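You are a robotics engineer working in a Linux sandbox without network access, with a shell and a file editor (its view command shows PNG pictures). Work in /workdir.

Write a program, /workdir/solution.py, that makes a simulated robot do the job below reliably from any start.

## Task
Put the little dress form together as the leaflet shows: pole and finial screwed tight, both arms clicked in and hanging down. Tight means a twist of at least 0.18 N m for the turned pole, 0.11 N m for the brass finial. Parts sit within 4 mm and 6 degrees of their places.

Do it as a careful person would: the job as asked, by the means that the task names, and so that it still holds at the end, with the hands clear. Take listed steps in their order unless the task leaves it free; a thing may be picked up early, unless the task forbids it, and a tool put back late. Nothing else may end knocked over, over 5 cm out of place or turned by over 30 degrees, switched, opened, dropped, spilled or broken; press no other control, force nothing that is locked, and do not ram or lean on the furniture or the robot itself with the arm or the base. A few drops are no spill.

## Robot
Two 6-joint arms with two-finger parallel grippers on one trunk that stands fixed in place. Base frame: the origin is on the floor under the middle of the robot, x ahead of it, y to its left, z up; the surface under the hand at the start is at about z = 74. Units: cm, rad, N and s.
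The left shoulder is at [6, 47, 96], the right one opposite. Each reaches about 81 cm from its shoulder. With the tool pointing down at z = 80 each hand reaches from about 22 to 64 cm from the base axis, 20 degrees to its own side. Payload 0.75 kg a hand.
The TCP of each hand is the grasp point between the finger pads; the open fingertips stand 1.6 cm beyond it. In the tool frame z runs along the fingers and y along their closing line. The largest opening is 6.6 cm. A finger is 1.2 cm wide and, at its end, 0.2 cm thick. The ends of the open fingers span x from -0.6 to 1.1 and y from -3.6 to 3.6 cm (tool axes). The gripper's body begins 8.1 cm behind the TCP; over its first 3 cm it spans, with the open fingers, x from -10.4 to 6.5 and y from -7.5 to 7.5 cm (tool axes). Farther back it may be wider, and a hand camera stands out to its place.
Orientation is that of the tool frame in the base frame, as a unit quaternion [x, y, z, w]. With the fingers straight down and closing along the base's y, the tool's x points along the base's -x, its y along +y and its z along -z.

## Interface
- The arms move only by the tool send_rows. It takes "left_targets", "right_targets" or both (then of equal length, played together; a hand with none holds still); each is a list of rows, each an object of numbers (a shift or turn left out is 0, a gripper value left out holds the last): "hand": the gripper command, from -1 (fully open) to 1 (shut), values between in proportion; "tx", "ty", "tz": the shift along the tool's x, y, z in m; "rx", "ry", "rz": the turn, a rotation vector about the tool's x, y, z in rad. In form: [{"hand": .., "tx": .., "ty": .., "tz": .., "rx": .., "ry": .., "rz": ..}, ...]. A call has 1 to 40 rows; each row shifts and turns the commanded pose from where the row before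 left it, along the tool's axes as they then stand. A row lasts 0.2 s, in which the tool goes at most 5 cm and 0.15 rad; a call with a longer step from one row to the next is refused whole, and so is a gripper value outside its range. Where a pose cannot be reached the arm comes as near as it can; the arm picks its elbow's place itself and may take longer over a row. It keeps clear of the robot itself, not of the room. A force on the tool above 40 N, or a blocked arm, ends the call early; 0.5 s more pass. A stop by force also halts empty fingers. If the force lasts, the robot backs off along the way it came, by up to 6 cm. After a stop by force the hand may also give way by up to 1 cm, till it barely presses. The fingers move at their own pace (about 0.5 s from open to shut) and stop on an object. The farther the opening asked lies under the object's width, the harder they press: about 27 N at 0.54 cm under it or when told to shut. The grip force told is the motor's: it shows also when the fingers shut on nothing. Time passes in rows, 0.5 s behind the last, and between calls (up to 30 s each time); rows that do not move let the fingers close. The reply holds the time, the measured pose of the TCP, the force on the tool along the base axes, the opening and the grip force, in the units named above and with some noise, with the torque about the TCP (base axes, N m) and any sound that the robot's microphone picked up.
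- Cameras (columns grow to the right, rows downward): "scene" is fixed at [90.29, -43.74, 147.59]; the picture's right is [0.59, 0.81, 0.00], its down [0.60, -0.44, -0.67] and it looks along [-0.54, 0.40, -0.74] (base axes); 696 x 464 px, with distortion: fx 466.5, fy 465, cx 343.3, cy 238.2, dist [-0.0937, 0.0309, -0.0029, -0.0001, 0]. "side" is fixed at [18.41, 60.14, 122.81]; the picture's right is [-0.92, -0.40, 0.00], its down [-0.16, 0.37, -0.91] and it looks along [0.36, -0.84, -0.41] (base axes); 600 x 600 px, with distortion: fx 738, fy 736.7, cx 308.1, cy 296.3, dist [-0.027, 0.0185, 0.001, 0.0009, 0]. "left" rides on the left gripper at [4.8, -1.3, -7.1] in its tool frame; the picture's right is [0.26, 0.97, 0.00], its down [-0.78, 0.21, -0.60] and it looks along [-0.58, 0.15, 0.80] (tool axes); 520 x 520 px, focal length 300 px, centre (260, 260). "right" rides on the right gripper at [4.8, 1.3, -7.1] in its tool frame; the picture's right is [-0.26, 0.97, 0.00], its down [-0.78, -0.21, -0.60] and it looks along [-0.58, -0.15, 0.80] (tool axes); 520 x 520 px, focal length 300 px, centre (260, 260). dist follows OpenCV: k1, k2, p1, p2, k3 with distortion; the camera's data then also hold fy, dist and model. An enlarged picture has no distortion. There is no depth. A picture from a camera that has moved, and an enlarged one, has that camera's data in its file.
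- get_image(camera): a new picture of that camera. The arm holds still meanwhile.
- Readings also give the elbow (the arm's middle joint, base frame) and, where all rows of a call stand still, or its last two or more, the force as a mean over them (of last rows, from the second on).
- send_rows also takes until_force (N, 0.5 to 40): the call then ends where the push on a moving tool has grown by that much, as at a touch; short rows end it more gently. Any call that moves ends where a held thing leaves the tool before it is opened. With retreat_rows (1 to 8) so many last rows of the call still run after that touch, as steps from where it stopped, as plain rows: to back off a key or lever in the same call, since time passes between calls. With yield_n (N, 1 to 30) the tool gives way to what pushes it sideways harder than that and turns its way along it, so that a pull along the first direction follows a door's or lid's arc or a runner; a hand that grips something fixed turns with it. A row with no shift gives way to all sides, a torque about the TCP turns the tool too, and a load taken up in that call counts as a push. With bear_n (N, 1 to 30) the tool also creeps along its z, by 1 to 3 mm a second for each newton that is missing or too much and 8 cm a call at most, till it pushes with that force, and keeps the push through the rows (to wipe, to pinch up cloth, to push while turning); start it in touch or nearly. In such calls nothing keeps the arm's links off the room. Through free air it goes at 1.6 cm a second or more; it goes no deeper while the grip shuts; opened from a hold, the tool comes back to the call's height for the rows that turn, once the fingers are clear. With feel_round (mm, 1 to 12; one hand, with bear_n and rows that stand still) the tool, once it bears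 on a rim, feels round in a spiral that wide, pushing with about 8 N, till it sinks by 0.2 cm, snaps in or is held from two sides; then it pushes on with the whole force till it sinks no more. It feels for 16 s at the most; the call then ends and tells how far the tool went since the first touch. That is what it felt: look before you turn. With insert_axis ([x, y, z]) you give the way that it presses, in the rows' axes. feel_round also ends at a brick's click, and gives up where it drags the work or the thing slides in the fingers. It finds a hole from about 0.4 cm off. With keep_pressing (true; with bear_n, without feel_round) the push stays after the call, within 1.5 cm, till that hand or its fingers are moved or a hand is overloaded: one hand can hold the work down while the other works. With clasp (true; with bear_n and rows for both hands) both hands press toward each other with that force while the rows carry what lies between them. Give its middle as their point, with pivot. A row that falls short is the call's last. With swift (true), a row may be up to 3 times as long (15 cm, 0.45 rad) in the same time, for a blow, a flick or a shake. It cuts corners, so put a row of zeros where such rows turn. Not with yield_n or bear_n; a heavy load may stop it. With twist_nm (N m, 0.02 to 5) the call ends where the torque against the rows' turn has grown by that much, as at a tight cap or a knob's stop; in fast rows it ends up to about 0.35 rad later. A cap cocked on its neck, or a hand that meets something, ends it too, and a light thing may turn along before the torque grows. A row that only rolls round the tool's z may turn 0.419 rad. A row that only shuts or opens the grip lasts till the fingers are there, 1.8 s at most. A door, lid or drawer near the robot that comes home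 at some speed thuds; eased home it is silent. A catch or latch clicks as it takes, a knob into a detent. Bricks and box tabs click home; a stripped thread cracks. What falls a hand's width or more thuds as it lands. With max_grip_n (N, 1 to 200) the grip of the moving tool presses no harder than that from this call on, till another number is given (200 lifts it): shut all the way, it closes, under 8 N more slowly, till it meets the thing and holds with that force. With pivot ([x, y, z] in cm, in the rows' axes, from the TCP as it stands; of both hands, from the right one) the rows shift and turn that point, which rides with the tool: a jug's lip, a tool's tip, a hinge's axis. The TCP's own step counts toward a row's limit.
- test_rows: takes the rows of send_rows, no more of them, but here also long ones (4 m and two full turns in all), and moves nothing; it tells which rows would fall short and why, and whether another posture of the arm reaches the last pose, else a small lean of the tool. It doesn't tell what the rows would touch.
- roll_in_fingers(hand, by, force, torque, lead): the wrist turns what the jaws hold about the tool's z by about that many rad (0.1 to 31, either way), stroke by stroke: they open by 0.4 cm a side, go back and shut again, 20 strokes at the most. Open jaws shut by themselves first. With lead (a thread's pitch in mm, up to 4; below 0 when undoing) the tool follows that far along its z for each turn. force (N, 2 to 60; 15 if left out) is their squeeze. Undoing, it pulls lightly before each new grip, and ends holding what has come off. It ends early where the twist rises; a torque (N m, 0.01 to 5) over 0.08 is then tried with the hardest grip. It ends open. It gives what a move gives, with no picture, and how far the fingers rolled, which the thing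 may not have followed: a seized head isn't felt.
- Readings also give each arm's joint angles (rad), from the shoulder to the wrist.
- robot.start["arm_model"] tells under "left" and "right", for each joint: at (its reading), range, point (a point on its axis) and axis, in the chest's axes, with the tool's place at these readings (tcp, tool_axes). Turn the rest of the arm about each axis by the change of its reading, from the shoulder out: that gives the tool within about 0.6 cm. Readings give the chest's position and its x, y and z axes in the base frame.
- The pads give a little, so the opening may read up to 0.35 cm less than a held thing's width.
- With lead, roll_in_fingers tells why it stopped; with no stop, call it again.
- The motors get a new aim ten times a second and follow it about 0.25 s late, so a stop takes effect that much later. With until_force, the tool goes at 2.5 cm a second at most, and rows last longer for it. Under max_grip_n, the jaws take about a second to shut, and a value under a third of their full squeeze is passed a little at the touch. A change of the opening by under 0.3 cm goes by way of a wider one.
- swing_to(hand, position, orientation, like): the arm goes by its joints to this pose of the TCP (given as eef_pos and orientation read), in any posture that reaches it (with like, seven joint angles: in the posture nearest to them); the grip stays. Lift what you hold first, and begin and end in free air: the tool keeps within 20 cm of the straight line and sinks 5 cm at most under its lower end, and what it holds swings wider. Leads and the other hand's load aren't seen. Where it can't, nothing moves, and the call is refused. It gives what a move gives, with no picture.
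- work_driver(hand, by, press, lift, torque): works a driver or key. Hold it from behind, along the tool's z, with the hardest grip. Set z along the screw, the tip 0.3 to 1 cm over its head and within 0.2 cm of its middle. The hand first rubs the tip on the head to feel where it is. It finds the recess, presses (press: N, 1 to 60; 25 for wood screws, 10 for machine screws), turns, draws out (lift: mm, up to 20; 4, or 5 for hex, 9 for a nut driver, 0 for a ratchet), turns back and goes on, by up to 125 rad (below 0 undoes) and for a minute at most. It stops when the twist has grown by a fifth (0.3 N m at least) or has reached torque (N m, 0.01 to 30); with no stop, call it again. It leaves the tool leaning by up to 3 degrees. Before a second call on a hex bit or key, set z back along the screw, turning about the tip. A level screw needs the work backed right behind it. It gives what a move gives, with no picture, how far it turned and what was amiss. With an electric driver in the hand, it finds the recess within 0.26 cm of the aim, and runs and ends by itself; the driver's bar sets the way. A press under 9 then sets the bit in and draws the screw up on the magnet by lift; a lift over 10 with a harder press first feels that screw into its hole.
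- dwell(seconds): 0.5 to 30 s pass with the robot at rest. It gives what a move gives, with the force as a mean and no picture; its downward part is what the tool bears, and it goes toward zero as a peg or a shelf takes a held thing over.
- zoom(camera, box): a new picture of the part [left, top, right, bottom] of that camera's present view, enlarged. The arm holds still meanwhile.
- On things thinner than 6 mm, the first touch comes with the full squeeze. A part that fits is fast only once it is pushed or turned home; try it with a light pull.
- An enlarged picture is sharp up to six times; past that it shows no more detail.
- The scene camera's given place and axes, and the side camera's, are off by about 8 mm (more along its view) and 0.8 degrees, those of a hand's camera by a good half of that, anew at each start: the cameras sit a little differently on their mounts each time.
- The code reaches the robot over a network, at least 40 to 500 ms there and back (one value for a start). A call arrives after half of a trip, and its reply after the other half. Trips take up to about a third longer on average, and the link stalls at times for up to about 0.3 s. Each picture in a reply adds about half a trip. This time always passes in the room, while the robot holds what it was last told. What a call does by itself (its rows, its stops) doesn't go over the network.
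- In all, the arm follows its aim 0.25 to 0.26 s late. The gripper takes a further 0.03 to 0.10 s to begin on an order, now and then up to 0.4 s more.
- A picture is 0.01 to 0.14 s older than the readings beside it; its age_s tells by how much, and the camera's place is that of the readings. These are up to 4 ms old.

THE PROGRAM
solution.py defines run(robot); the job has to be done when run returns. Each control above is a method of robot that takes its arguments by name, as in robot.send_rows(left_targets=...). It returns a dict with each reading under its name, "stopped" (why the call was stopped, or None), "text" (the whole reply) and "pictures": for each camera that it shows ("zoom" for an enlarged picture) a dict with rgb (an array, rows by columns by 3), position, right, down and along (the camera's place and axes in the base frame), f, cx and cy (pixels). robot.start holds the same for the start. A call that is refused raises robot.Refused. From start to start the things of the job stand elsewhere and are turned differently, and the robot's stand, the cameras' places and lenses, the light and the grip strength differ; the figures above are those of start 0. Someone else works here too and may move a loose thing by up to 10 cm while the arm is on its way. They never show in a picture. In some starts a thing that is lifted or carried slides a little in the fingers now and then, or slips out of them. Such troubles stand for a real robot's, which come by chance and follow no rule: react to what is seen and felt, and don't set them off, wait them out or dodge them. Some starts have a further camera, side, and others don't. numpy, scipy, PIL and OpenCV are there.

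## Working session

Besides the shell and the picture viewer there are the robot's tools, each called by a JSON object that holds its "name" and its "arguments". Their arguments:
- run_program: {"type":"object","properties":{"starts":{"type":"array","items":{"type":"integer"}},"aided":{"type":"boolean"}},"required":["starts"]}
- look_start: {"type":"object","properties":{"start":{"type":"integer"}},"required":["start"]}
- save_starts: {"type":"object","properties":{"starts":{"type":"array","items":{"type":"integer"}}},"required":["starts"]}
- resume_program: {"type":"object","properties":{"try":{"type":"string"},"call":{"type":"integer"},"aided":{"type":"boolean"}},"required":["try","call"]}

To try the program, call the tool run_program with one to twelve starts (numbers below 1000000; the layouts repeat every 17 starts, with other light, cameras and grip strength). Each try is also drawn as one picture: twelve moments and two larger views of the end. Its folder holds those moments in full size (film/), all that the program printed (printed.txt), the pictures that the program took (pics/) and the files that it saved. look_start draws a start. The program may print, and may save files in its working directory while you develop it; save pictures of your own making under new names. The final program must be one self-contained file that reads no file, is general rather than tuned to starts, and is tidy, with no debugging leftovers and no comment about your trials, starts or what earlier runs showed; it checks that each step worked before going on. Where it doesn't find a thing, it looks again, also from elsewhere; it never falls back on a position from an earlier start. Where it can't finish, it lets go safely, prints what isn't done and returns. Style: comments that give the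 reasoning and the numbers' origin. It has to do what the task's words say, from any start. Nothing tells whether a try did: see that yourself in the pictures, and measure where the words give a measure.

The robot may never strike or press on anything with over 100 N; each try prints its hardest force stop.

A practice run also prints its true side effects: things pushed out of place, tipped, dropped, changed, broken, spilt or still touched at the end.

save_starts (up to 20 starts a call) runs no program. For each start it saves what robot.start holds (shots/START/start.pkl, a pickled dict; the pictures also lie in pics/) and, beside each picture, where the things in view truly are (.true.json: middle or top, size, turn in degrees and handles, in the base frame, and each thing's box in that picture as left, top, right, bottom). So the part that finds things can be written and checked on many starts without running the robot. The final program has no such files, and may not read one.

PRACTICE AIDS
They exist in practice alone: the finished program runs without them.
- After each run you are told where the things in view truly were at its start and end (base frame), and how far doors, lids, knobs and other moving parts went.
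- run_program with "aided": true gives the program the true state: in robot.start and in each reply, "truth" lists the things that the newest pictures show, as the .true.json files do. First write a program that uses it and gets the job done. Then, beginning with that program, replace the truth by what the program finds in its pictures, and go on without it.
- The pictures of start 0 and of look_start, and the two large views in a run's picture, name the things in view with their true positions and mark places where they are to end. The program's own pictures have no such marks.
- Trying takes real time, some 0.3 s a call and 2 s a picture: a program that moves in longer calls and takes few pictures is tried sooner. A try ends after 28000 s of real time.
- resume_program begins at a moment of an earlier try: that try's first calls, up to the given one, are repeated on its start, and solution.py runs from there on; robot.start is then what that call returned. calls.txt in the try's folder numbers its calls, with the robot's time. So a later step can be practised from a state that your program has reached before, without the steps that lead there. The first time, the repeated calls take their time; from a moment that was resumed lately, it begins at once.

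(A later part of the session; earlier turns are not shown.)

```bash
cd /workdir; sed -n 2560,3000p solution.py
```

```text
    def mount(self, part):
        """Set a round part onto its stud. One that has stuck there is drawn off and set on anew."""
        mate = self.mates[part]
        approach = mate.entry + 2

        def goals():
            return [(0, mate.base.pose @ mate.seat @ frame(R=about(2, yaw))) for yaw in YAWS]

        def chooser():
            return self.choose(part, self.grasps(part), goals(), approach, self.hands, True)

        move = self.arrange(part, chooser) if part.parent is None else chooser()
        if move is None:
            raise Trouble(f"no hand gets at the {part.name}")
        hand, camera, moves = move.hand, self.room.other(move.hand).camera, []
        if part.parent is None:
            self.take(part, move)
            moves = self.deliveries(hand, goals(), approach, True)
            moves = unlike(self.bring(hand, moves), moves)
        else:
            self.close_on(hand, part, move.grasp, move.taking)
            self.attach(hand, part, move.grasp)
            hand.way_out = self.offer(hand, mate, mate.entry + 1.6)
        while not self.watch(hand, mate):
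            if not moves:
                raise Trouble(f"no camera gets a view of the {mate.base.name}")
            moves = unlike(self.bring(hand, moves), moves)
        if mate.base is self.torso:
            self.belief.loosen(self.torso.slot, [0.1] * 3 + [0.003] * 3)
        if not self.look_at_mate(camera, part, mate):
            raise Trouble(f"the {part.name} is not seen over the {mate.base.name}")
        self.insert(hand, mate)
        for force in (4.5, 7, 9):
            hand.push(self.offer(hand, mate, -1.0), force, 0.4)
            self.look_at_mate(camera, part, mate)
            out = self.standing_out(part, mate)[0] - mate.loose
            if out < 0.3:
                break
        if out > max(mate.entry / 2, 0.3):
            raise Trouble(f"the {part.name} sticks on the {mate.base.name}")
        seat = mate.base.pose @ shifted(mate.seat, mate.out * mate.loose)
        seat[:3, :3] = turn_between(part.pose[:3, 2], seat[:3, 2]) @ part.pose[:3, :3]
        hand.relax()
        self.let_go(hand, mate.base, seat, [0.04, 0.04, 0.1 + abs(out), 0.01, 0.01, 0.05])
        self.confirm(self.room.other(hand), part, mate, mate.loose + 0.3)

    def view_mate(self, hand, part, mate, swing=0.0):
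        """Bring a free hand's camera up for a look at the joint from that hand's side.
        If there is no such view, the other arm gives way unless it holds something."""
        seat, other = (mate.base.pose @ mate.seat)[:3, 3], self.room.other(hand)
        dislike = from_about(heading(hand.shoulder - seat) + swing, 20 * DEG)
        aim = functools.partial(self.sight.aim, hand, seat + UP, 20, dislike, but=[part, mate.base], part=part)
        if not aim() and not other.shut:
            self.park(other)
            aim()

    def confirm(self, hand, part, mate, within=0.3):
        """See that the part sits on its seat. If no view shows it there at all, it counts as lost,
        unless the whole form has been shifted."""
        for swing in (0.6, -0.6, None):
            if self.look_at_mate(hand.camera, part, mate):
                break
            if swing is None:
                if self.sight.look(hand.camera, part.root) != [False]:
                    part.lose()
                raise Trouble(f"the {part.name} is not seen on the {mate.base.name}")
            self.view_mate(hand, part, mate, swing)
        if not self.seated(part, mate, within):
            raise Trouble(f"the {part.name} does not sit right on the {mate.base.name}")


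# ---------------------------------------------------------------------------------------------
# Screwing: long strokes of the last joint, with the fingers straight down the part's axis
# ---------------------------------------------------------------------------------------------
ROLLS = np.linspace(-2.9, 2.9, 30)


class Screwer(Fitter):
    def over(self, part, R):
        """The tool on the part's axis at its holding height, turned about like R."""
        height, _, beyond = HOLDS[part.name]
        return frame(carry(part.pose, UP * (height + beyond)), turn_between(R[:, 2], -UP) @ R)

    def straddle(self, hand, part):
        """Lower the open fingers round a part that stands on the stack."""
        tool = self.over(part, tool_axes(heading(part.centre - hand.shoulder)))
        rise = carry(part.pose, part.points)[:, 2].max() + TIP + 0.8 - tool[2, 3]
        postures = hand.postures(tool)[:1] + hand.postures(shifted(tool, UP * rise), 0.02)[:1]
        if len(postures) < 2:
            raise Trouble(f"the {hand.side} arm does not reach over the {part.name}")
        self.go(hand, [np.r_[postures[0][:5], roll] for roll in ROLLS[::3]] + postures, HOLDS[part.name][1] + 1.6)
        if not self.sight.look(hand.camera, part, part.parent)[0]:
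            raise Trouble(f"the {part.name} is not seen on its stud")
        hand.settle(shifted(self.over(part, hand.pose[:3, :3]), UP * rise), 0.3, 1)
        hand.glide(self.over(part, hand.pose[:3, :3]))

    def sweep(self, hand):
        """The widest range through which the last joint can turn in this posture."""
        postures = np.c_[np.tile(hand.joints[:5], (len(ROLLS), 1)), ROLLS]
        # The other hand's fingers may be just under these, round the torso's neck.
        free = (self.room.clearance(hand, postures, None, [], self.stack()) > 0.2) & (roomy(postures) > 0.3) \
            & (self.room.clearance(hand, postures, None, [], [*self.stack(), self.room.other(hand)]) > 0.7)
        runs = [ROLLS[list(run)] for ok, run in itertools.groupby(range(len(ROLLS)), free.__getitem__) if ok]
        run = max(runs, key=len, default=[])
        if len(run) < 6:
            raise Trouble(f"the {hand.side} hand has no room to turn")
        return run[0], run[-1]

    def regrip(self, hand, part, roll, squeeze):
        """Open a little, turn the empty fingers to `roll`, centre them and grip again.
        Returns the twist that the empty turn took."""
        hand.grip(HOLDS[part.name][1] + 1.0)
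        way = np.sign(roll - hand.joints[5])
        hand.roll(roll - hand.joints[5])
        friction = way * hand.moment[2]
        self.belief.loosen(self.foot.slot, [0.15, 0.15, 0, 0, 0, 0])
        self.belief.loosen(part.slot, [0, 0, 0.08, 0, 0, 0])
        if self.sight.look(hand.camera, part, part.parent) == [False, False]:
            raise Trouble(f"the {part.name} is not between the fingers")
        hand.settle(self.over(part, hand.pose[:3, :3]), 0.12, 2)
        hand.grip(0, squeeze)
        self.check_grip(hand, part)
        return friction

    @staticmethod
    def check_grip(hand, part):
        if abs(hand.gap - HOLDS[part.name][1]) > 0.4:
            raise Trouble(f"the fingers are {hand.gap:.1f} cm apart on the {part.name}")

    def wrench(self, hand, twist):
        """Turn on in small steps, since a stop lets the joint spring back, till the twist reads so
        high three times over. Returns the most that it did. It ends early where the twist falls
        off, for slipping fingers soon squeeze the part out sideways. Pressing down keeps the foot
        from turning on the table."""
        hand.feed(shifted(hand.pose, -UP * 0.25), UP, 0)
        twists, most = [0, 0], 0
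        while len(twists) < 16 and most < twist and np.mean(twists[-3:]) > most - twist / 6:
            hand.roll(0.025)
            twists.append(hand.moment[2])
            most = max(most, np.mean(twists[-3:]))
        hand.relax()
        return most

    def screw(self, hand, part, tight, squeeze):
        """Turn the part in till the twist is well over `tight`. The reading includes the last
        joint's friction, which shows when the empty fingers turn back."""
        self.straddle(hand, part)
        low, high = self.sweep(hand)
        turned, frictions, margin, snug = 0.0, [], 1.45, False
        while turned < 70:  # the threads take up to 6 turns, and the fingers slip a little
            frictions.append(self.regrip(hand, part, max(low, hand.joints[5] - 1.2) if snug else low, squeeze))
            if not snug:
                hand.feed(shifted(hand.pose, -UP * 0.15), UP, 0)
                snug = hand.roll(high - 0.25 - hand.joints[5], twist_nm=0.6 * tight)
                turned += hand.joints[5] - low
                self.check_grip(hand, part)
            if snug:
                friction = max(np.median(frictions), 0.03)
                twist = self.wrench(hand, 1.6 * tight + friction) - friction
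                self.check_grip(hand, part)
                if twist >= margin * tight:
                    return self.release(hand, part)
                # Squeeze harder next time, and settle for a little less.
                turned, squeeze, margin = turned + 4, squeeze + 2, max(margin - 0.05, 1.25)
                snug = twist > 0.6 * tight
        raise Trouble(f"the {part.name} does not get tight")

    def steady(self, hand):
        """Hold the torso's neck from the side, under the cap, so that it cannot turn on its rod."""
        neck, options = carry(self.torso.pose, UP * 18.95), []
        for pitch, swing in itertools.product((90, 100), range(-45, 46, 15)):
            R = tool_axes(heading(neck - hand.shoulder) + swing * DEG, pitch * DEG)
            tool = frame(neck - R[:, 2] * 1.1, R)
            rated = self.rate(hand, [tool @ frame((0, 0, -back)) for back in (0, 3, 7)], 4.8, [], self.stack())
            if rated:
                options.append((rated[0], Grasp(inverse(self.torso.pose) @ tool, 2.95, 0), rated[1]))
        if not options:
            raise Trouble(f"the {hand.side} arm does not reach the torso's neck")
        self.close_on(hand, self.torso, *min(options, key=lambda option: option[0])[1:])
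        self.belief.loosen(self.torso.slot, [0.1, 0.1, 0.03, 0.007, 0.007, 0.02])


# ---------------------------------------------------------------------------------------------
# Hanging the padded arms: one hand pushes the peg, the other backs the form at its finial
# ---------------------------------------------------------------------------------------------
class Hanger(Screwer):
    def __init__(self, robot):
        super().__init__(robot)
        self.hung_by = {}

    def present(self, holder, mate, goal):
        """Turn the torso on its rod, by the tight finial, till the seat is turned like goal.
        The holder keeps its grip, with its camera where it sees that shoulder from above."""
        low, high = self.sweep(holder)
        for _ in range(5):
            turning = -turn_of(goal[:3, :3] @ (self.torso.pose @ mate.seat)[:3, :3].T)[2]
            facing = turn_of(turn_between(holder.pose[:3, 0] * [1, 1, 0], -goal[:3, 0]))[2]
            aside = -1 if holder is self.left else 1
            views = holder.joints[5] - facing + aside * np.pi / 3 + np.array([-2, 0, 2]) * np.pi
            view = min(views, key=lambda roll: abs(roll - np.clip(roll, low, high)))
            view = np.clip(view, low, high)
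            start = np.clip(view - turning, low, high)
            if abs(turning) < 4 * DEG and abs(holder.joints[5] - view) < 0.3 and holder.grip_force > 5:
                return
            self.regrip(holder, self.finial, start, 18)
            turned = np.clip(start + turning, low, high) - holder.joints[5]
            holder.roll(turned)
            self.torso.local = self.torso.local @ frame(R=about(2, -turned))
            self.belief.loosen(self.torso.slot, [0, 0, 0, 0, 0, 0.04])
            self.sight.look(holder.camera, self.torso)
        raise Trouble("the torso does not turn on its rod")

    def look_at_peg(self, holder, hand, mate):
        """From above and from behind; True if the arm shows in both views."""
        arm = hand.held
        points = carry(self.torso.pose, mate.mouth) + 4.5 * np.vstack([np.eye(3), -np.eye(3)])
        for sd in ([0.15, 0.03, 0.15, 0.04, 0.04, 0.02], [0.6, 0.05, 0.6, 0.15, 0.15, 0.1]):
            self.belief.loosen(arm.slot, sd)
            seen = [self.sight.look(h.camera, arm, self.torso, points=points) for h in (holder, hand)]
            if any(pair[0] for pair in seen) and any(pair[1] for pair in seen) and \
                    not any(pair[0] is False for pair in seen):
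                return True
        return False

    def press(self, holder, hand, mate):
        """Lean on the peg, harder step by step till it snaps, and let off again. The holder leans
        against it with 0.77 of that: the ratio of the two heights above the foot."""
        axis, mouth = -self.torso.pose[:3, :3] @ mate.out, carry(self.torso.pose, mate.mouth)
        bases = {h: h.command for h in (holder, hand)}

        def lean(*forces):
            targets = {}
            for h, share, point in ((hand, 1, mouth), (holder, -0.77, holder.pose[:3, 3])):
                commands = [bases[h] + h.lean(share * force * axis, point) for force in forces]
                targets[h.side + "_targets"], h.command = h.rows(commands) + [{}], commands[-1]
            reply = self.robot.send_rows(**targets)
            for h in bases:
                h.read(reply)
                if reply["stopped"]:
                    h.command, h.way = h.joints, np.zeros(6)
            return not reply["stopped"]

        force = 0
        while force < 8 and not self.clicked():  # it takes about 3 N
            force += 1
            if not lean(force):
                return
        if force:
            lean(*range(force - 1, -1, -1))

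    def clicked(self):
        return self.robot.sounds[-1:] in (["snap"], ["click"])

    def plug(self, holder, hand, mate):
        """Feed the peg in. A miss is hardly felt, since the form gives way, but it is seen."""
        arm = hand.held
        for _ in range(6):
            hand.glide(self.offer(hand, mate, PEG + 1.5))
            hand.way_out = hand.pose
            for outs in ((1.9,), (1.7, 1.5, 1.3)):
                for out in outs:
                    hand.feed(self.offer(hand, mate, out))
                if not self.look_at_peg(holder, hand, mate):
                    raise Trouble("the padded arm is not seen at the shoulder")
            axis = -self.torso.pose[:3, :3] @ mate.out
            for out in (1.15, 0.95, 0.75, 0.5):
                hand.feed(self.offer(hand, mate, out), axis, 0.3)
            self.belief.loosen(self.torso.slot, [0.1, 0.1, 0.02, 0.005, 0.005, 0.03])
            if self.look_at_peg(holder, hand, mate) and self.standing_out(arm, mate)[0] < PEG - 0.25:
                for out in (0.25, 0):
                    hand.feed(self.offer(hand, mate, out), axis, 0.3)
                self.press(holder, hand, mate)
                if self.clicked():
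                    return
        raise Trouble("the padded arm does not click in")

    def hang(self, arm, mate):
        """Plug a padded arm in. One that hangs askew or stands out is gripped and pressed anew."""
        holder, hand, lying = self.worker, self.helper, arm.parent is None
        if lying:
            self.hung_by[arm] = self.arrange(arm, lambda: self.fetch_arm(arm))
        move = self.hung_by[arm]
        self.straddle(holder, self.finial)
        self.present(holder, mate, move.goal)
        if lying:
            self.take(arm, move)
            # As the arm now lies in the fingers, the torso may have to turn once more.
            move.grasp.local = inverse(arm.local)
            goals = [(0.6 * (angle_between(seat[:3, 0], move.goal[:3, 0]) > 5 * DEG), seat)
                     for seat in self.shoulders()]
            onward = self.deliveries(hand, goals, OFF_SHOULDER, True, self.stack())[0]
            self.hung_by[arm] = onward._replace(grasp=move.grasp)
            self.present(holder, mate, onward.goal)
            self.go(hand, onward.leaving)
        else:
            self.close_on(hand, arm, move.grasp, move.leaving[:2])
            self.attach(hand, arm, move.grasp)
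        self.belief.loosen(self.torso.slot, [0.1, 0.1, 0.05, 0.007, 0.007, 0.02])
        self.belief.loosen(arm.slot, [0.2, 0.04, 0.2, 0.07, 0.06, 0.02])
        if not self.look_at_peg(holder, hand, mate):
            raise Trouble("the padded arm is not seen at the shoulder")
        self.robot.sounds.clear()
        if lying:
            self.plug(holder, hand, mate)
        else:
            hand.glide(self.offer(hand, mate, 0))
            self.press(holder, hand, mate)
        self.let_go(hand, self.torso, self.torso.pose @ mate.seat, [0.15, 0.03, 0.03, 0.05, 0.01, 0.01], 1.4)
        self.confirm(hand, arm, mate)
        self.release(holder, self.finial)


# ---------------------------------------------------------------------------------------------
# The job: the leaflet's steps, each tried again after a look round if it goes wrong
# ---------------------------------------------------------------------------------------------
class Job(Hanger):
    def steps(self):
        return [("finding the parts", self.survey),
                ("1, the iron foot", self.set_foot),
                ("2, the pin dish", lambda: self.put_on(self.dish)),
                ("3, the pole, screwed tight", self.screw_pole),
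                ("4, the collar", lambda: self.put_on(self.collar)),
                ("5, the torso", self.put_torso_on),
                ("6, the neck cap", lambda: self.put_on(self.cap)),
                ("7, the finial, screwed tight", self.screw_finial),
                ("8, the first padded arm", lambda: self.add_arms(1)),
                ("8, the second padded arm", lambda: self.add_arms(2)),
                ("a last look", self.look_over)]

    def put_on(self, part):
        mate = self.mates[part]
        if part.parent is None or not mate.loose and not self.seated(part, mate):
            self.mount(part)

    def put_torso_on(self):
        self.lay_arms_ready()
        self.put_on(self.torso)

    def screw_pole(self):
        self.put_on(self.pole)
        self.screw(self.worker, self.pole, 0.18, 40)
        self.check_screwed(self.pole)

    def screw_finial(self):
        self.put_on(self.finial)
        self.steady(self.helper)
        self.screw(self.worker, self.finial, 0.11, 21)
        self.release(self.helper, self.torso)
        self.check_screwed(self.finial)

    def check_screwed(self, part):
        self.belief.loosen(part.slot, [0, 0, 0.3, 0, 0, 0])
        self.view_mate(self.helper, part, self.mates[part])
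        self.confirm(self.helper, part, self.mates[part], 0.25)

    def socket_for(self, arm):
        """The shoulder that the arm hangs in, else the free one, else the one toward the helper."""
        sides = [np.sign(a.local[0, 3]) * (1 if a is arm else -1) for a in self.arms if a.parent is self.torso]
        return self.socket(sides[0] if sides else
                           np.sign(self.torso.pose[:3, 0] @ (self.helper.shoulder - self.torso.centre)))

    def add_arms(self, count):
        """See to it that so many padded arms hang right."""
        arms = sorted(self.arms, key=lambda a: (a.parent is None, np.linalg.norm(a.centre - self.helper.shoulder)))
        for arm in arms[:count]:
            if arm.parent is None or not self.seated(arm, self.socket_for(arm)):
                self.hang(arm, self.socket_for(arm))

    def look_over(self):
        """With the hands off, see that the arms are still on and hang straight down."""
        self.add_arms(2)
        arms = sorted(self.arms, key=lambda a: np.linalg.norm(a.centre - self.helper.shoulder))
        for hand, arm in zip((self.helper, self.worker), arms):
            self.view_mate(hand, arm, self.socket_for(arm))
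            self.belief.loosen(arm.slot, [0.1, 0.02, 0.02, 0.05, 0.005, 0.005])
            self.confirm(hand, arm, self.socket_for(arm))
        for hand in self.hands:
            self.park(hand)

    def free_hand(self, hand):
        """Bring a hand to a safe state: nothing held, and clear of the parts."""
        hand.read(self.robot.dwell(seconds=0.5))
        hand.relax()
        part = hand.held
        if part is not None and hand.gap < hand.holding_gap / 2:
            part.lose()
            hand.held = hand.taken_from = None
        if hand.way_out is not None:
            way_out, hand.way_out = hand.way_out, None
            hand.glide(way_out)
        if hand.held is not None:
            self.put_back(hand)
        else:
            hand.grip(hand.gap + 1.6)
            near = min((p for p in self.parts if p.known), default=None,
                       key=lambda p: np.linalg.norm(carry(p.pose, p.points) - hand.pose[:3, 3], axis=1).min())
            if near is not None and self.room.clearance(hand, hand.joints, but=[self.room.other(hand)])[0] < 2.5:
                self.back_off(hand, near)

    def recover(self):
        for hand in sorted(self.hands, key=lambda h: h.held is None):
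            self.free_hand(hand)
        if self.room.clutter.size or self.room.bare.any():
            self.look_round()

    def work(self):
        """Returns the steps that are not done."""
        steps = self.steps()
        for done, (name, step) in enumerate(steps):
            for attempt in range(5):
                try:
                    if attempt:
                        self.recover()
                    step()
                    break
                except Trouble as trouble:
                    print(f"Step {name}: {trouble}.")
            else:
                return [name for name, _ in steps[done:]]
        return []

    def give_up(self):
        for action in (self.free_hand, self.park):
            for hand in self.hands:
                try:
                    action(hand)
                except Trouble as trouble:
                    print(f"While letting go: {trouble}.")


def finish(job):
    left = job.work()
    if left:
        job.give_up()
        print("Not done:", "; ".join(left))
    else:
        print("The dress form is together.")


def run(robot):
    finish(Job(robot))
```

{"name": "run_program", "arguments": {"starts": [158,159,160,161,162,163,164,5021,70113,812345]}}

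```text
start 158: the program ran to its end; ended at 1390 s after 794 calls; force stops 0; side effects: none; picture: runs/052_start158/film.png
truly, at the start (base frame, cm): iron foot middle [46.5, 2.9, 76.0], turned -92.0 degrees; pin dish middle [29.8, 9.8, 74.7], turned 158.0 degrees; brass collar middle [33.5, 1.5, 74.7], turned -173.0 degrees; linen torso middle [33.7, -9.2, 85.0], turned -82.0 degrees; neck cap middle [60.4, 11.6, 74.5], turned -128.0 degrees; padded arm middle [53.6, -13.6, 74.9], turned -16.0 degrees; padded arm middle [49.1, -6.1, 74.9], turned -180.0 degrees; turned pole middle [47.0, 16.6, 80.3], turned -96.0 degrees; brass finial middle [41.6, 13.7, 75.8], turned -114.0 degrees; full bobbin middle [50.5, 29.7, 74.6], turned -90.0 degrees; cotton reel middle [56.5, 29.7, 76.2], turned -90.0 degrees; full bobbin middle [50.5, 35.0, 74.6], turned -90.0 degrees; cotton reel middle [56.5, 35.0, 76.2], turned -90.0 degrees; full bobbin middle [50.5, 40.3, 74.6], turned -90.0 degrees; cotton reel middle [56.5, 40.3, 76.2], turned -90.0 degrees; full bobbin middle [50.5, 45.6, 74.6], turned -90.0 degrees
truly, at the end (base frame, cm): iron foot middle [33.3, 13.5, 76.0], turned -88.0 degrees; pin dish middle [33.4, 13.5, 76.9], turned 174.0 degrees; brass collar middle [33.3, 13.5, 83.7], turned -176.0 degrees; linen torso middle [33.2, 13.5, 95.3], turned 150.0 degrees; neck cap middle [33.3, 13.4, 104.9], turned 74.0 degrees; padded arm middle [38.3, 10.5, 93.5], turned 60.0 degrees; padded arm middle [28.1, 16.4, 93.5], turned -120.0 degrees; turned pole middle [33.3, 13.5, 82.9], turned -123.0 degrees; brass finial middle [33.3, 13.5, 107.2], turned 141.0 degrees; satin ribbon reel middle [52.0, -44.2, 77.1], turned 155.0 degrees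; full bobbin middle [50.5, 40.3, 74.6], turned -90.0 degrees; satin ribbon reel middle [52.0, -48.6, 77.1], turned 155.0 degrees; full bobbin middle [50.5, 35.0, 74.6], turned -90.0 degrees; full bobbin middle [50.5, 45.6, 74.6], turned -90.0 degrees; full bobbin middle [50.5, 29.7, 74.6], turned -90.0 degrees; satin ribbon reel middle [52.0, -53.0, 77.1], turned 154.0 degrees
The dress form is together.

start 159: the program ran to its end; ended at 1297 s after 824 calls; force stops 0; side effects: none; picture: runs/052_start159/film.png
truly, at the start (base frame, cm): iron foot middle [42.4, 3.8, 76.0], turned -92.0 degrees; pin dish middle [48.9, 19.3, 74.7], turned -108.0 degrees; brass collar middle [44.9, -20.1, 74.7], turned 3.0 degrees; linen torso middle [35.0, -9.7, 84.9], turned -95.0 degrees; neck cap middle [36.6, 14.5, 74.5], turned -73.0 degrees; padded arm middle [50.3, -11.9, 74.9], turned 3.0 degrees; padded arm middle [49.1, -6.1, 74.9], turned -180.0 degrees; turned pole middle [55.3, 5.5, 80.3], turned -65.0 degrees; brass finial middle [61.3, 15.3, 75.8], turned -29.0 degrees; full bobbin middle [50.5, 29.7, 74.6], turned -90.0 degrees; cotton reel middle [56.5, 29.7, 76.2], turned -90.0 degrees; full bobbin middle [50.5, 35.0, 74.6], turned -90.0 degrees; cotton reel middle [56.5, 35.0, 76.2], turned -90.0 degrees; full bobbin middle [50.5, 40.3, 74.6], turned -90.0 degrees; cotton reel middle [56.5, 40.3, 76.2], turned -90.0 degrees; full bobbin middle [50.5, 45.6, 74.6], turned -90.0 degrees
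truly, at the end (base frame, cm): iron foot middle [35.3, 13.2, 76.0], turned -123.0 degrees; pin dish middle [35.3, 13.2, 76.9], turned -153.0 degrees; brass collar middle [35.2, 13.2, 83.7], turned -12.0 degrees; linen torso middle [35.3, 13.1, 95.3], turned 150.0 degrees; neck cap middle [35.3, 13.2, 104.9], turned 155.0 degrees; padded arm middle [40.4, 10.1, 93.5], turned 60.0 degrees; padded arm middle [30.1, 16.0, 93.5], turned -120.0 degrees; turned pole middle [35.3, 13.2, 82.9], turned -153.0 degrees; brass finial middle [35.3, 13.1, 107.2], turned 168.0 degrees; satin ribbon reel middle [52.0, -44.2, 77.1], turned 155.0 degrees; full bobbin middle [50.5, 40.3, 74.6], turned -90.0 degrees; satin ribbon reel middle [52.0, -48.6, 77.1], turned 155.0 degrees; full bobbin middle [50.5, 35.0, 74.6], turned -90.0 degrees; full bobbin middle [50.5, 45.6, 74.6], turned -90.0 degrees; full bobbin middle [50.5, 29.7, 74.6], turned -90.0 degrees; satin ribbon reel middle [52.0, -53.0, 77.1], turned 154.0 degrees
Step 3, the pole, screwed tight: the turned pole does not go onto the iron foot.
The dress form is together.

start 160: the program ran to its end; ended at 1561 s after 825 calls; force stops 0; side effects: none; picture: runs/052_start160/film.png
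truly, at the start (base frame, cm): iron foot middle [45.5, -6.8, 76.0], turned -88.0 degrees; pin dish middle [38.5, 6.9, 74.7], turned -9.0 degrees; brass collar middle [30.4, 6.7, 74.7], turned -91.0 degrees; linen torso middle [31.0, -24.0, 85.0], turned -104.0 degrees; neck cap middle [29.4, -11.2, 74.5], turned 77.0 degrees; padded arm middle [49.4, -27.7, 74.9], turned -3.0 degrees; padded arm middle [47.2, -17.5, 74.9], turned -176.0 degrees; turned pole middle [49.6, 7.3, 80.3], turned -58.0 degrees; brass finial middle [62.6, -6.8, 75.8], turned 6.0 degrees; full bobbin middle [50.5, 19.7, 74.6], turned -90.0 degrees; full bobbin middle [50.5, 25.0, 74.6], turned -90.0 degrees; cotton reel middle [56.5, 19.7, 76.2], turned -90.0 degrees; cotton reel middle [56.5, 25.0, 76.2], turned -90.0 degrees; full bobbin middle [50.5, 30.3, 74.6], turned -90.0 degrees; cotton reel middle [56.5, 30.3, 76.2], turned -90.0 degrees; full bobbin middle [50.5, 35.6, 74.6], turned -90.0 degrees
truly, at the end (base frame, cm): iron foot middle [39.3, 17.9, 76.0], turned 1.0 degrees; pin dish middle [39.4, 17.9, 76.9], turned -35.0 degrees; brass collar middle [39.3, 17.9, 83.7], turned -73.0 degrees; linen torso middle [39.3, 18.0, 95.3], turned 29.0 degrees; neck cap middle [39.4, 18.0, 104.9], turned -132.0 degrees; padded arm middle [44.5, 20.9, 93.5], turned 119.0 degrees; padded arm middle [34.1, 15.2, 93.5], turned -61.0 degrees; turned pole middle [39.3, 17.9, 82.9], turned -98.0 degrees; brass finial middle [39.4, 18.0, 107.2], turned -99.0 degrees; full bobbin middle [50.5, 40.9, 74.6], turned -90.0 degrees; full bobbin middle [50.5, 35.6, 74.6], turned -90.0 degrees; full bobbin middle [50.5, 30.3, 74.6], turned -90.0 degrees; satin ribbon reel middle [52.0, -54.2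, 77.1], turned 155.0 degrees; cotton reel middle [56.5, 40.9, 76.2], turned -90.0 degrees; cotton reel middle [56.5, 35.6, 76.2], turned -90.0 degrees; full bobbin middle [50.5, 25.0, 74.6], turned -90.0 degrees
Step 1, the iron foot: the left arm was stopped: stopped in row 40 (left hand): the held thing left the tool; the commanded pose is now the measured one.
Step 7, the finial, screwed tight: the brass finial is not where it was.
Step 8, the first padded arm: the right arm does not reach there.
Step 8, the first padded arm: the right arm does not reach there.
The dress form is together.

start 161: the program ran to its end; ended at 1275 s after 714 calls; force stops 0; side effects: none; picture: runs/052_start161/film.png
truly, at the start (base frame, cm): iron foot middle [40.8, 0.0, 76.0], turned -77.0 degrees; pin dish middle [53.0, 11.3, 74.7], turned -101.0 degrees; brass collar middle [60.4, -19.9, 74.7], turned -170.0 degrees; linen torso middle [32.9, -23.5, 84.9], turned 159.0 degrees; neck cap middle [60.3, -14.5, 74.5], turned 111.0 degrees; padded arm middle [48.5, -24.0, 74.9], turned -19.0 degrees; padded arm middle [43.4, -13.4, 74.9], turned -175.0 degrees; turned pole middle [55.1, -2.7, 80.3], turned -68.0 degrees; brass finial middle [43.0, 12.4, 75.8], turned -66.0 degrees; full bobbin middle [50.5, 19.7, 74.6], turned -90.0 degrees; full bobbin middle [50.5, 25.0, 74.6], turned -90.0 degrees; cotton reel middle [56.5, 19.7, 76.2], turned -90.0 degrees; cotton reel middle [56.5, 25.0, 76.2], turned -90.0 degrees; full bobbin middle [50.5, 30.3, 74.6], turned -90.0 degrees; cotton reel middle [56.5, 30.3, 76.2], turned -90.0 degrees; full bobbin middle [50.5, 35.6, 74.6], turned -90.0 degrees
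truly, at the end (base frame, cm): iron foot middle [32.1, 12.6, 76.0], turned -81.0 degrees; pin dish middle [32.0, 12.6, 76.9], turned -136.0 degrees; brass collar middle [32.1, 12.6, 83.7], turned -155.0 degrees; linen torso middle [32.1, 12.5, 95.3], turned -120.0 degrees; neck cap middle [32.1, 12.5, 104.9], turned -42.0 degrees; padded arm middle [35.2, 17.6, 93.5], turned 150.0 degrees; padded arm middle [29.1, 7.4, 93.5], turned -30.0 degrees; turned pole middle [32.1, 12.6, 82.9], turned -95.0 degrees; brass finial middle [32.1, 12.5, 107.2], turned -129.0 degrees; full bobbin middle [50.5, 35.6, 74.6], turned -90.0 degrees; full bobbin middle [50.5, 30.3, 74.6], turned -90.0 degrees; satin ribbon reel middle [52.0, -54.2, 77.1], turned 155.0 degrees; full bobbin middle [50.5, 25.0, 74.6], turned -90.0 degrees; cotton reel middle [56.5, 30.3, 76.2], turned -90.0 degrees; satin ribbon reel middle [52.0, -58.6, 77.1], turned 155.0 degrees; cotton reel middle [56.5, 25.0, 76.2], turned -90.0 degrees
Step 5, the torso: the fingers closed to 0.0 cm on the linen torso.
The dress form is together.

start 162: the program ran to its end; ended at 1042 s after 656 calls; force stops 0; side effects: none; picture: runs/052_start162/film.png
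truly, at the start (base frame, cm): iron foot middle [48.5, 7.0, 76.0], turned -90.0 degrees; pin dish middle [52.7, 25.3, 74.7], turned 13.0 degrees; brass collar middle [47.3, 16.4, 74.7], turned 72.0 degrees; linen torso middle [38.1, -6.1, 85.0], turned -118.0 degrees; neck cap middle [36.8, 13.1, 74.5], turned -52.0 degrees; padded arm middle [53.0, -11.6, 74.9], turned -10.0 degrees; padded arm middle [57.2, -3.6, 74.9], turned 176.0 degrees; turned pole middle [63.6, 7.3, 80.3], turned -121.0 degrees; brass finial middle [65.4, 17.1, 75.8], turned -133.0 degrees; full bobbin middle [55.5, 34.7, 74.6], turned -90.0 degrees; full bobbin middle [55.5, 40.0, 74.6], turned -90.0 degrees; cotton reel middle [61.5, 34.7, 76.2], turned -90.0 degrees; full bobbin middle [55.5, 45.3, 74.6], turned -90.0 degrees; cotton reel middle [61.5, 40.0, 76.2], turned -90.0 degrees; cotton reel middle [61.5, 45.3, 76.2], turned -90.0 degrees; full bobbin middle [55.5, 50.6, 74.6], turned -90.0 degrees
truly, at the end (base frame, cm): iron foot middle [35.5, 14.4, 76.0], turned -93.0 degrees; pin dish middle [35.5, 14.4, 76.9], turned -3.0 degrees; brass collar middle [35.4, 14.4, 83.7], turned 58.0 degrees; linen torso middle [35.5, 14.4, 95.3], turned -76.0 degrees; neck cap middle [35.5, 14.4, 104.9], turned 36.0 degrees; padded arm middle [37.0, 8.7, 93.5], turned 14.0 degrees; padded arm middle [57.2, -3.6, 74.9], turned 176.0 degrees; turned pole middle [35.5, 14.4, 82.9], turned 70.0 degrees; brass finial middle [35.4, 14.4, 107.2], turned -123.0 degrees; satin ribbon reel middle [57.0, -39.2, 77.1], turned 155.0 degrees; satin ribbon reel middle [57.0, -43.6, 77.1], turned 155.0 degrees; satin ribbon reel middle [57.0, -48.0, 77.1], turned 154.0 degrees; full bobbin middle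 [55.5, 40.0, 74.6], turned -90.0 degrees; full bobbin middle [55.5, 34.7, 74.6], turned -90.0 degrees; full bobbin middle [55.5, 45.3, 74.6], turned -90.0 degrees; full bobbin middle [55.5, 50.6, 74.6], turned -90.0 degrees
Step 8, the second padded arm: no hand can bring the padded arm to its place.
Step 8, the second padded arm: no hand can bring the padded arm to its place.
Step 8, the second padded arm: no hand can bring the padded arm to its place.
Step 8, the second padded arm: no hand can bring the padded arm to its place.
Step 8, the second padded arm: no hand can bring the padded arm to its place.
Not done: 8, the second padded arm; a last look

start 163: the program ran to its end; ended at 1349 s after 723 calls; force stops 0; side effects: none; picture: runs/052_start163/film.png
truly, at the start (base frame, cm): iron foot middle [44.0, 2.9, 76.0], turned -97.0 degrees; pin dish middle [45.0, 26.5, 74.7], turned -89.0 degrees; brass collar middle [33.4, -9.2, 74.7], turned 143.0 degrees; linen torso middle [38.1, 17.1, 84.9], turned 98.0 degrees; neck cap middle [29.4, 2.4, 74.5], turned -48.0 degrees; padded arm middle [43.8, -16.4, 74.9], turned 3.0 degrees; padded arm middle [48.7, -9.1, 74.9], turned 173.0 degrees; turned pole middle [53.0, 14.7, 80.3], turned -106.0 degrees; brass finial middle [53.7, 0.4, 75.8], turned 29.0 degrees; satin ribbon reel middle [52.0, -44.2, 77.1], turned 155.0 degrees; full bobbin middle [50.5, 29.7, 74.6], turned -90.0 degrees; cotton reel middle [56.5, 29.7, 76.2], turned -90.0 degrees; leaflet middle [68.6, 2.1, 87.3], turned -92.0 degrees; satin ribbon reel middle [52.0, -48.6, 77.1], turned 155.0 degrees; full bobbin middle [50.5, 35.0, 74.6], turned -90.0 degrees; satin ribbon reel middle [62.0, -44.2, 77.1],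 turned 155.0 degrees
truly, at the end (base frame, cm): iron foot middle [35.1, 13.9, 76.0], turned -106.0 degrees; pin dish middle [35.1, 13.8, 76.9], turned 149.0 degrees; brass collar middle [35.1, 13.9, 83.7], turned 154.0 degrees; linen torso middle [35.1, 14.0, 95.3], turned -74.0 degrees; neck cap middle [35.1, 13.9, 104.9], turned 88.0 degrees; padded arm middle [36.8, 8.3, 93.5], turned 16.0 degrees; padded arm middle [33.5, 19.7, 93.5], turned -164.0 degrees; turned pole middle [35.1, 13.9, 82.9], turned -133.0 degrees; brass finial middle [35.1, 14.0, 107.2], turned 38.0 degrees; satin ribbon reel middle [52.0, -44.2, 77.1], turned 155.0 degrees; satin ribbon reel middle [52.0, -48.6, 77.1], turned 155.0 degrees; full bobbin middle [50.5, 40.3, 74.6], turned -90.0 degrees; full bobbin middle [50.5, 45.6, 74.6], turned -90.0 degrees; satin ribbon reel middle [52.0, -53.0, 77.1], turned 154.0 degrees; cotton reel middle [56.5, 40.3, 76.2], turned -90.0 degrees; cotton reel middle [56.5, 35.0, 76.2], turned -90.0 degrees
The dress form is together.

start 164: the program ran to its end; ended at 1548 s after 879 calls; force stops 0; side effects: none; picture: runs/052_start164/film.png
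truly, at the start (base frame, cm): iron foot middle [37.2, 26.4, 76.0], turned 17.0 degrees; pin dish middle [59.3, 25.5, 74.7], turned 116.0 degrees; brass collar middle [31.5, 1.7, 74.7], turned -62.0 degrees; linen torso middle [30.0, -6.8, 84.9], turned -97.0 degrees; neck cap middle [35.2, 13.0, 74.5], turned 106.0 degrees; padded arm middle [50.9, -9.5, 74.9], turned -18.0 degrees; padded arm middle [48.8, 4.5, 74.9], turned 157.0 degrees; turned pole middle [50.2, 12.7, 80.3], turned -113.0 degrees; brass finial middle [60.7, 5.4, 75.8], turned 35.0 degrees; full bobbin middle [50.5, 40.0, 74.6], turned -90.0 degrees; full bobbin middle [50.5, 34.7, 74.6], turned -90.0 degrees; full bobbin middle [50.5, 45.3, 74.6], turned -90.0 degrees; cotton reel middle [56.5, 40.0, 76.2], turned -90.0 degrees; cotton reel middle [56.5, 34.7, 76.2], turned -90.0 degrees; cotton reel middle [56.5, 45.3, 76.2], turned -90.0 degrees; full bobbin middle [50.5, 50.6, 74.6], turned -90.0 degrees
truly, at the end (base frame, cm): iron foot middle [34.2, 14.3, 76.0], turned -36.0 degrees; pin dish middle [34.2, 14.2, 76.9], turned 47.0 degrees; brass collar middle [34.2, 14.2, 83.7], turned -62.0 degrees; linen torso middle [34.2, 14.3, 95.3], turned 44.0 degrees; neck cap middle [34.2, 14.2, 104.9], turned -129.0 degrees; padded arm middle [38.4, 18.5, 93.5], turned 134.0 degrees; padded arm middle [29.9, 10.2, 93.5], turned -46.0 degrees; turned pole middle [34.2, 14.3, 82.9], turned -177.0 degrees; brass finial middle [34.2, 14.3, 107.2], turned 150.0 degrees; satin ribbon reel middle [52.0, -39.2, 77.1], turned 155.0 degrees; satin ribbon reel middle [52.0, -43.6, 77.1], turned 155.0 degrees; satin ribbon reel middle [52.0, -48.0, 77.1], turned 154.0 degrees; full bobbin middle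 [50.5, 40.0, 74.6], turned -90.0 degrees; full bobbin middle [50.5, 34.7, 74.6], turned -90.0 degrees; full bobbin middle [50.5, 45.3, 74.6], turned -90.0 degrees; cotton reel middle [56.5, 40.0, 76.2], turned -90.0 degrees
Step 6, the neck cap: the neck cap is not where it was.
Step 8, the first padded arm: the padded arm is not seen at the shoulder.
Step 8, the first padded arm: the padded arm is not seen at the shoulder.
The dress form is together.

start 5021: the program ran to its end; ended at 1468 s after 716 calls; force stops 0; side effects: none; picture: runs/052_start5021/film.png
truly, at the start (base frame, cm): iron foot middle [42.4, 3.8, 76.0], turned -92.0 degrees; pin dish middle [48.9, 19.3, 74.7], turned -108.0 degrees; brass collar middle [44.9, -20.1, 74.7], turned 2.0 degrees; linen torso middle [35.0, -9.7, 84.9], turned -95.0 degrees; neck cap middle [36.6, 14.5, 74.5], turned -73.0 degrees; padded arm middle [50.3, -11.9, 74.9], turned 3.0 degrees; padded arm middle [49.1, -6.1, 74.9], turned -180.0 degrees; turned pole middle [55.3, 5.5, 80.3], turned -65.0 degrees; brass finial middle [61.3, 15.3, 75.8], turned -29.0 degrees; full bobbin middle [50.5, 29.7, 74.6], turned -90.0 degrees; cotton reel middle [56.5, 29.7, 76.2], turned -90.0 degrees; full bobbin middle [50.5, 35.0, 74.6], turned -90.0 degrees; cotton reel middle [56.5, 35.0, 76.2], turned -90.0 degrees; full bobbin middle [50.5, 40.3, 74.6], turned -90.0 degrees; cotton reel middle [56.5, 40.3, 76.2], turned -90.0 degrees; full bobbin middle [50.5, 45.6, 74.6], turned -90.0 degrees
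truly, at the end (base frame, cm): iron foot middle [35.2, 14.2, 76.0], turned -93.0 degrees; pin dish middle [35.3, 14.2, 76.9], turned -126.0 degrees; brass collar middle [35.2, 14.3, 83.7], turned -72.0 degrees; linen torso middle [35.2, 14.2, 95.3], turned 150.0 degrees; neck cap middle [35.2, 14.3, 104.9], turned -130.0 degrees; padded arm middle [40.3, 11.2, 93.5], turned 60.0 degrees; padded arm middle [30.0, 17.2, 93.5], turned -120.0 degrees; turned pole middle [35.2, 14.2, 82.9], turned -77.0 degrees; brass finial middle [35.2, 14.3, 107.2], turned 178.0 degrees; satin ribbon reel middle [52.0, -44.2, 77.1], turned 155.0 degrees; full bobbin middle [50.5, 40.3, 74.6], turned -90.0 degrees; satin ribbon reel middle [52.0, -48.6, 77.1], turned 155.0 degrees; full bobbin middle [50.5, 35.0, 74.6], turned -90.0 degrees; full bobbin middle [50.5, 45.6, 74.6], turned -90.0 degrees; full bobbin middle [50.5, 29.7, 74.6], turned -90.0 degrees; satin ribbon reel middle [52.0, -53.0, 77.1], turned 154.0 degrees
Step 1, the iron foot: the neck cap is not where it was.
The dress form is together.

start 70113: the program ran to its end; ended at 1192 s after 725 calls; force stops 0; side effects: none; picture: runs/052_start70113/film.png
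truly, at the start (base frame, cm): iron foot middle [46.5, 2.9, 76.0], turned -92.0 degrees; pin dish middle [29.8, 9.8, 74.7], turned 158.0 degrees; brass collar middle [33.5, 1.5, 74.7], turned -173.0 degrees; linen torso middle [33.7, -9.2, 85.0], turned -82.0 degrees; neck cap middle [60.4, 11.6, 74.5], turned -128.0 degrees; padded arm middle [53.6, -13.6, 74.9], turned -16.0 degrees; padded arm middle [49.1, -6.1, 74.9], turned -180.0 degrees; turned pole middle [47.0, 16.6, 80.3], turned -96.0 degrees; brass finial middle [41.6, 13.7, 75.8], turned -114.0 degrees; full bobbin middle [50.5, 29.7, 74.6], turned -90.0 degrees; cotton reel middle [56.5, 29.7, 76.2], turned -90.0 degrees; full bobbin middle [50.5, 35.0, 74.6], turned -90.0 degrees; cotton reel middle [56.5, 35.0, 76.2], turned -90.0 degrees; full bobbin middle [50.5, 40.3, 74.6], turned -90.0 degrees; cotton reel middle [56.5, 40.3, 76.2], turned -90.0 degrees; full bobbin middle [50.5, 45.6, 74.6], turned -90.0 degrees
truly, at the end (base frame, cm): iron foot middle [33.0, 14.1, 76.0], turned 135.0 degrees; pin dish middle [33.0, 14.1, 76.9], turned -15.0 degrees; brass collar middle [33.0, 14.1, 83.7], turned 169.0 degrees; linen torso middle [32.9, 14.1, 95.3], turned 45.0 degrees; neck cap middle [32.9, 14.1, 104.9], turned -40.0 degrees; padded arm middle [37.1, 18.4, 93.5], turned 135.0 degrees; padded arm middle [28.7, 10.0, 93.5], turned -45.0 degrees; turned pole middle [33.0, 14.1, 82.9], turned 111.0 degrees; brass finial middle [32.9, 14.1, 107.2], turned 54.0 degrees; satin ribbon reel middle [52.0, -44.2, 77.1], turned 155.0 degrees; satin ribbon reel middle [52.0, -48.6, 77.1], turned 155.0 degrees; full bobbin middle [50.5, 40.3, 74.6], turned -90.0 degrees; full bobbin middle [50.5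, 35.0, 74.6], turned -90.0 degrees; full bobbin middle [50.5, 45.6, 74.6], turned -90.0 degrees; satin ribbon reel middle [52.0, -53.0, 77.1], turned 154.0 degrees; full bobbin middle [50.5, 29.7, 74.6], turned -90.0 degrees
The dress form is together.

start 812345: the program ran to its end; ended at 898 s after 480 calls; force stops 0; side effects: sb reel red tipped; sb reel red was pushed out of place; sb bobbin blue was pushed out of place; picture: runs/052_start812345/film.png
truly, at the start (base frame, cm): iron foot middle [42.3, -12.1, 76.0], turned -92.0 degrees; pin dish middle [54.9, 4.5, 74.7], turned 68.0 degrees; brass collar middle [56.3, -4.2, 74.7], turned 36.0 degrees; linen torso middle [33.9, -28.5, 84.9], turned 128.0 degrees; neck cap middle [31.9, -2.2, 74.5], turned -25.0 degrees; padded arm middle [51.2, -27.0, 74.9], turned -5.0 degrees; padded arm middle [49.1, -21.1, 74.9], turned -180.0 degrees; turned pole middle [47.8, -0.9, 80.3], turned -90.0 degrees; brass finial middle [30.3, -9.9, 75.8], turned -157.0 degrees; full bobbin middle [50.5, 14.7, 74.6], turned -90.0 degrees; full bobbin middle [50.5, 20.0, 74.6], turned -90.0 degrees; cotton reel middle [56.5, 14.7, 76.2], turned -90.0 degrees; cotton reel middle [56.5, 20.0, 76.2], turned -90.0 degrees; full bobbin middle [50.5, 25.3, 74.6], turned -90.0 degrees; cotton reel middle [56.5, 25.3, 76.2], turned -90.0 degrees; full bobbin middle [50.5, 30.6, 74.6], turned -90.0 degrees
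truly, at the end (base frame, cm): iron foot middle [34.8, 14.0, 76.0], turned -92.0 degrees; pin dish middle [34.8, 14.1, 76.9], turned -27.0 degrees; brass collar middle [34.8, 14.1, 83.7], turned 37.0 degrees; linen torso middle [56.1, 21.3, 77.4], turned 103.0 degrees; neck cap middle [31.9, -2.2, 74.5], turned -25.0 degrees; padded arm middle [51.2, -27.0, 74.9], turned -5.0 degrees; padded arm middle [49.1, -21.1, 74.9], turned -180.0 degrees; turned pole middle [34.8, 14.0, 82.9], turned -116.0 degrees; brass finial middle [30.3, -9.9, 75.8], turned -157.0 degrees; full bobbin middle [41.7, 40.7, 74.6], turned 96.0 degrees; full bobbin middle [50.5, 35.9, 74.6], turned -90.0 degrees; full bobbin middle [50.5, 30.6, 74.6], turned -90.0 degrees; cotton reel middle [56.5, 35.9, 76.2], turned -90.0 degrees; full bobbin middle [50.5, 25.3, 74.6], turned -90.0 degrees; cotton reel middle [56.4, 30.9, 76.2], turned -89.0 degrees; satin ribbon reel middle [52.0, -59.2, 77.1], turned 155.0 degrees
Step 1, the iron foot: the iron foot is not where it was.
Step 2, the pin dish: the left arm was stopped: stopped in row 21 (left hand): the held thing left the tool; the commanded pose is now the measured one.
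Step 5, the torso: the linen torso is not seen over the turned pole.
Step 5, the torso: no hand can bring the linen torso to its place.
Step 5, the torso: no hand can bring the linen torso to its place.
Step 5, the torso: no hand can bring the linen torso to its place.
Step 5, the torso: no hand can bring the linen torso to its place.
Not done: 5, the torso; 6, the neck cap; 7, the finial, screwed tight; 8, the first padded arm; 8, the second padded arm; a last look
```

```bash
cd /workdir; tail -n 110 runs/052_start812345/calls.txt | awk '{printf "%s:%s:%s ", $1,$2,substr($4,1,4)}'; echo; ls runs/052_start812345/pics/*.png | xargs -n1 basename | sort -n | tail -62 | tr '\n' ' '
```

```text
371:698.0:send 372:699.2:send 373:699.6:zoom 374:700.8:send 375:702.1:send 376:704.6:send 377:704.9:zoom 378:705.5:zoom 379:706.1:zoom 380:706.7:zoom 381:707.3:zoom 382:707.9:zoom 383:708.4:zoom 384:720.6:send 385:724.0:send 386:724.3:zoom 387:726.9:send 388:728.1:send 389:730.5:send 390:730.9:zoom 391:732.4:send 392:733.6:send 393:734.8:send 394:736.1:send 395:737.8:send 396:740.3:send 397:740.6:zoom 398:751.1:send 399:752.1:send 400:752.4:zoom 401:756.3:send 402:756.6:get_ 403:758.8:get_ 404:761.9:dwel 405:762.9:send 406:764.2:send 407:765.5:dwel 408:766.5:send 409:767.5:send 410:772.2:send 411:781.1:send 412:783.7:send 413:784.2:zoom 414:784.8:zoom 415:788.4:send 416:788.7:get_ 417:799.4:zoom 418:800.0:zoom 419:800.6:zoom 420:801.1:zoom 421:801.8:zoom 422:802.3:zoom 423:810.6:dwel 424:811.7:send 425:812.7:send 426:814.0:dwel 427:815.1:send 428:816.3:send 429:819.6:send 430:820.0:zoom 431:820.6:zoom 432:824.2:send 433:824.5:get_ 434:825.1:zoom 435:825.7:zoom 436:826.3:zoom 437:826.9:zoom 438:827.5:zoom 439:828.0:zoom 440:836.7:dwel 441:837.7:send 442:838.7:send 443:840.0:dwel 444:841.1:send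 445:842.3:send 446:845.6:send 447:845.9:zoom 448:846.5:zoom 449:850.2:send 450:850.5:get_ 451:851.1:zoom 452:851.7:zoom 453:852.3:zoom 454:852.9:zoom 455:853.5:zoom 456:854.1:zoom 457:863.3:dwel 458:864.4:send 459:865.4:send 460:866.7:dwel 461:867.8:send 462:869.0:send 463:872.2:send 464:872.6:zoom 465:873.2:zoom 466:876.9:send 467:877.2:get_ 468:877.9:zoom 469:878.4:zoom 470:879.0:zoom 471:879.6:zoom 472:880.1:zoom 473:880.7:zoom 474:889.1:dwel 475:890.2:send 476:891.2:send 477:892.5:dwel 478:893.5:send 479:894.5:send 480:897.8:send 
339_left.png 361_zoom.png 362_zoom.png 363_zoom.png 366_zoom.png 370_zoom.png 381_zoom.png 384_zoom.png 386_zoom.png 389_zoom.png 390_zoom.png 400_zoom.png 417_zoom.png 421_zoom.png 422_zoom.png 423_zoom.png 425_zoom.png 426_zoom.png 427_zoom.png 428_zoom.png 431_zoom.png 435_zoom.png 442_zoom.png 446_zoom.png 448_left.png 449_left.png 459_zoom.png 460_zoom.png 462_left.png 463_zoom.png 465_zoom.png 466_zoom.png 467_zoom.png 468_zoom.png 469_zoom.png 477_zoom.png 478_zoom.png 480_left.png 481_zoom.png 482_zoom.png 483_zoom.png 484_zoom.png 485_zoom.png 486_zoom.png 495_zoom.png 496_zoom.png 498_left.png 499_zoom.png 500_zoom.png 501_zoom.png 502_zoom.png 503_zoom.png 504_zoom.png 512_zoom.png 513_zoom.png 515_left.png 516_zoom.png 517_zoom.png 518_zoom.png 519_zoom.png 520_zoom.png 521_zoom.png 
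```

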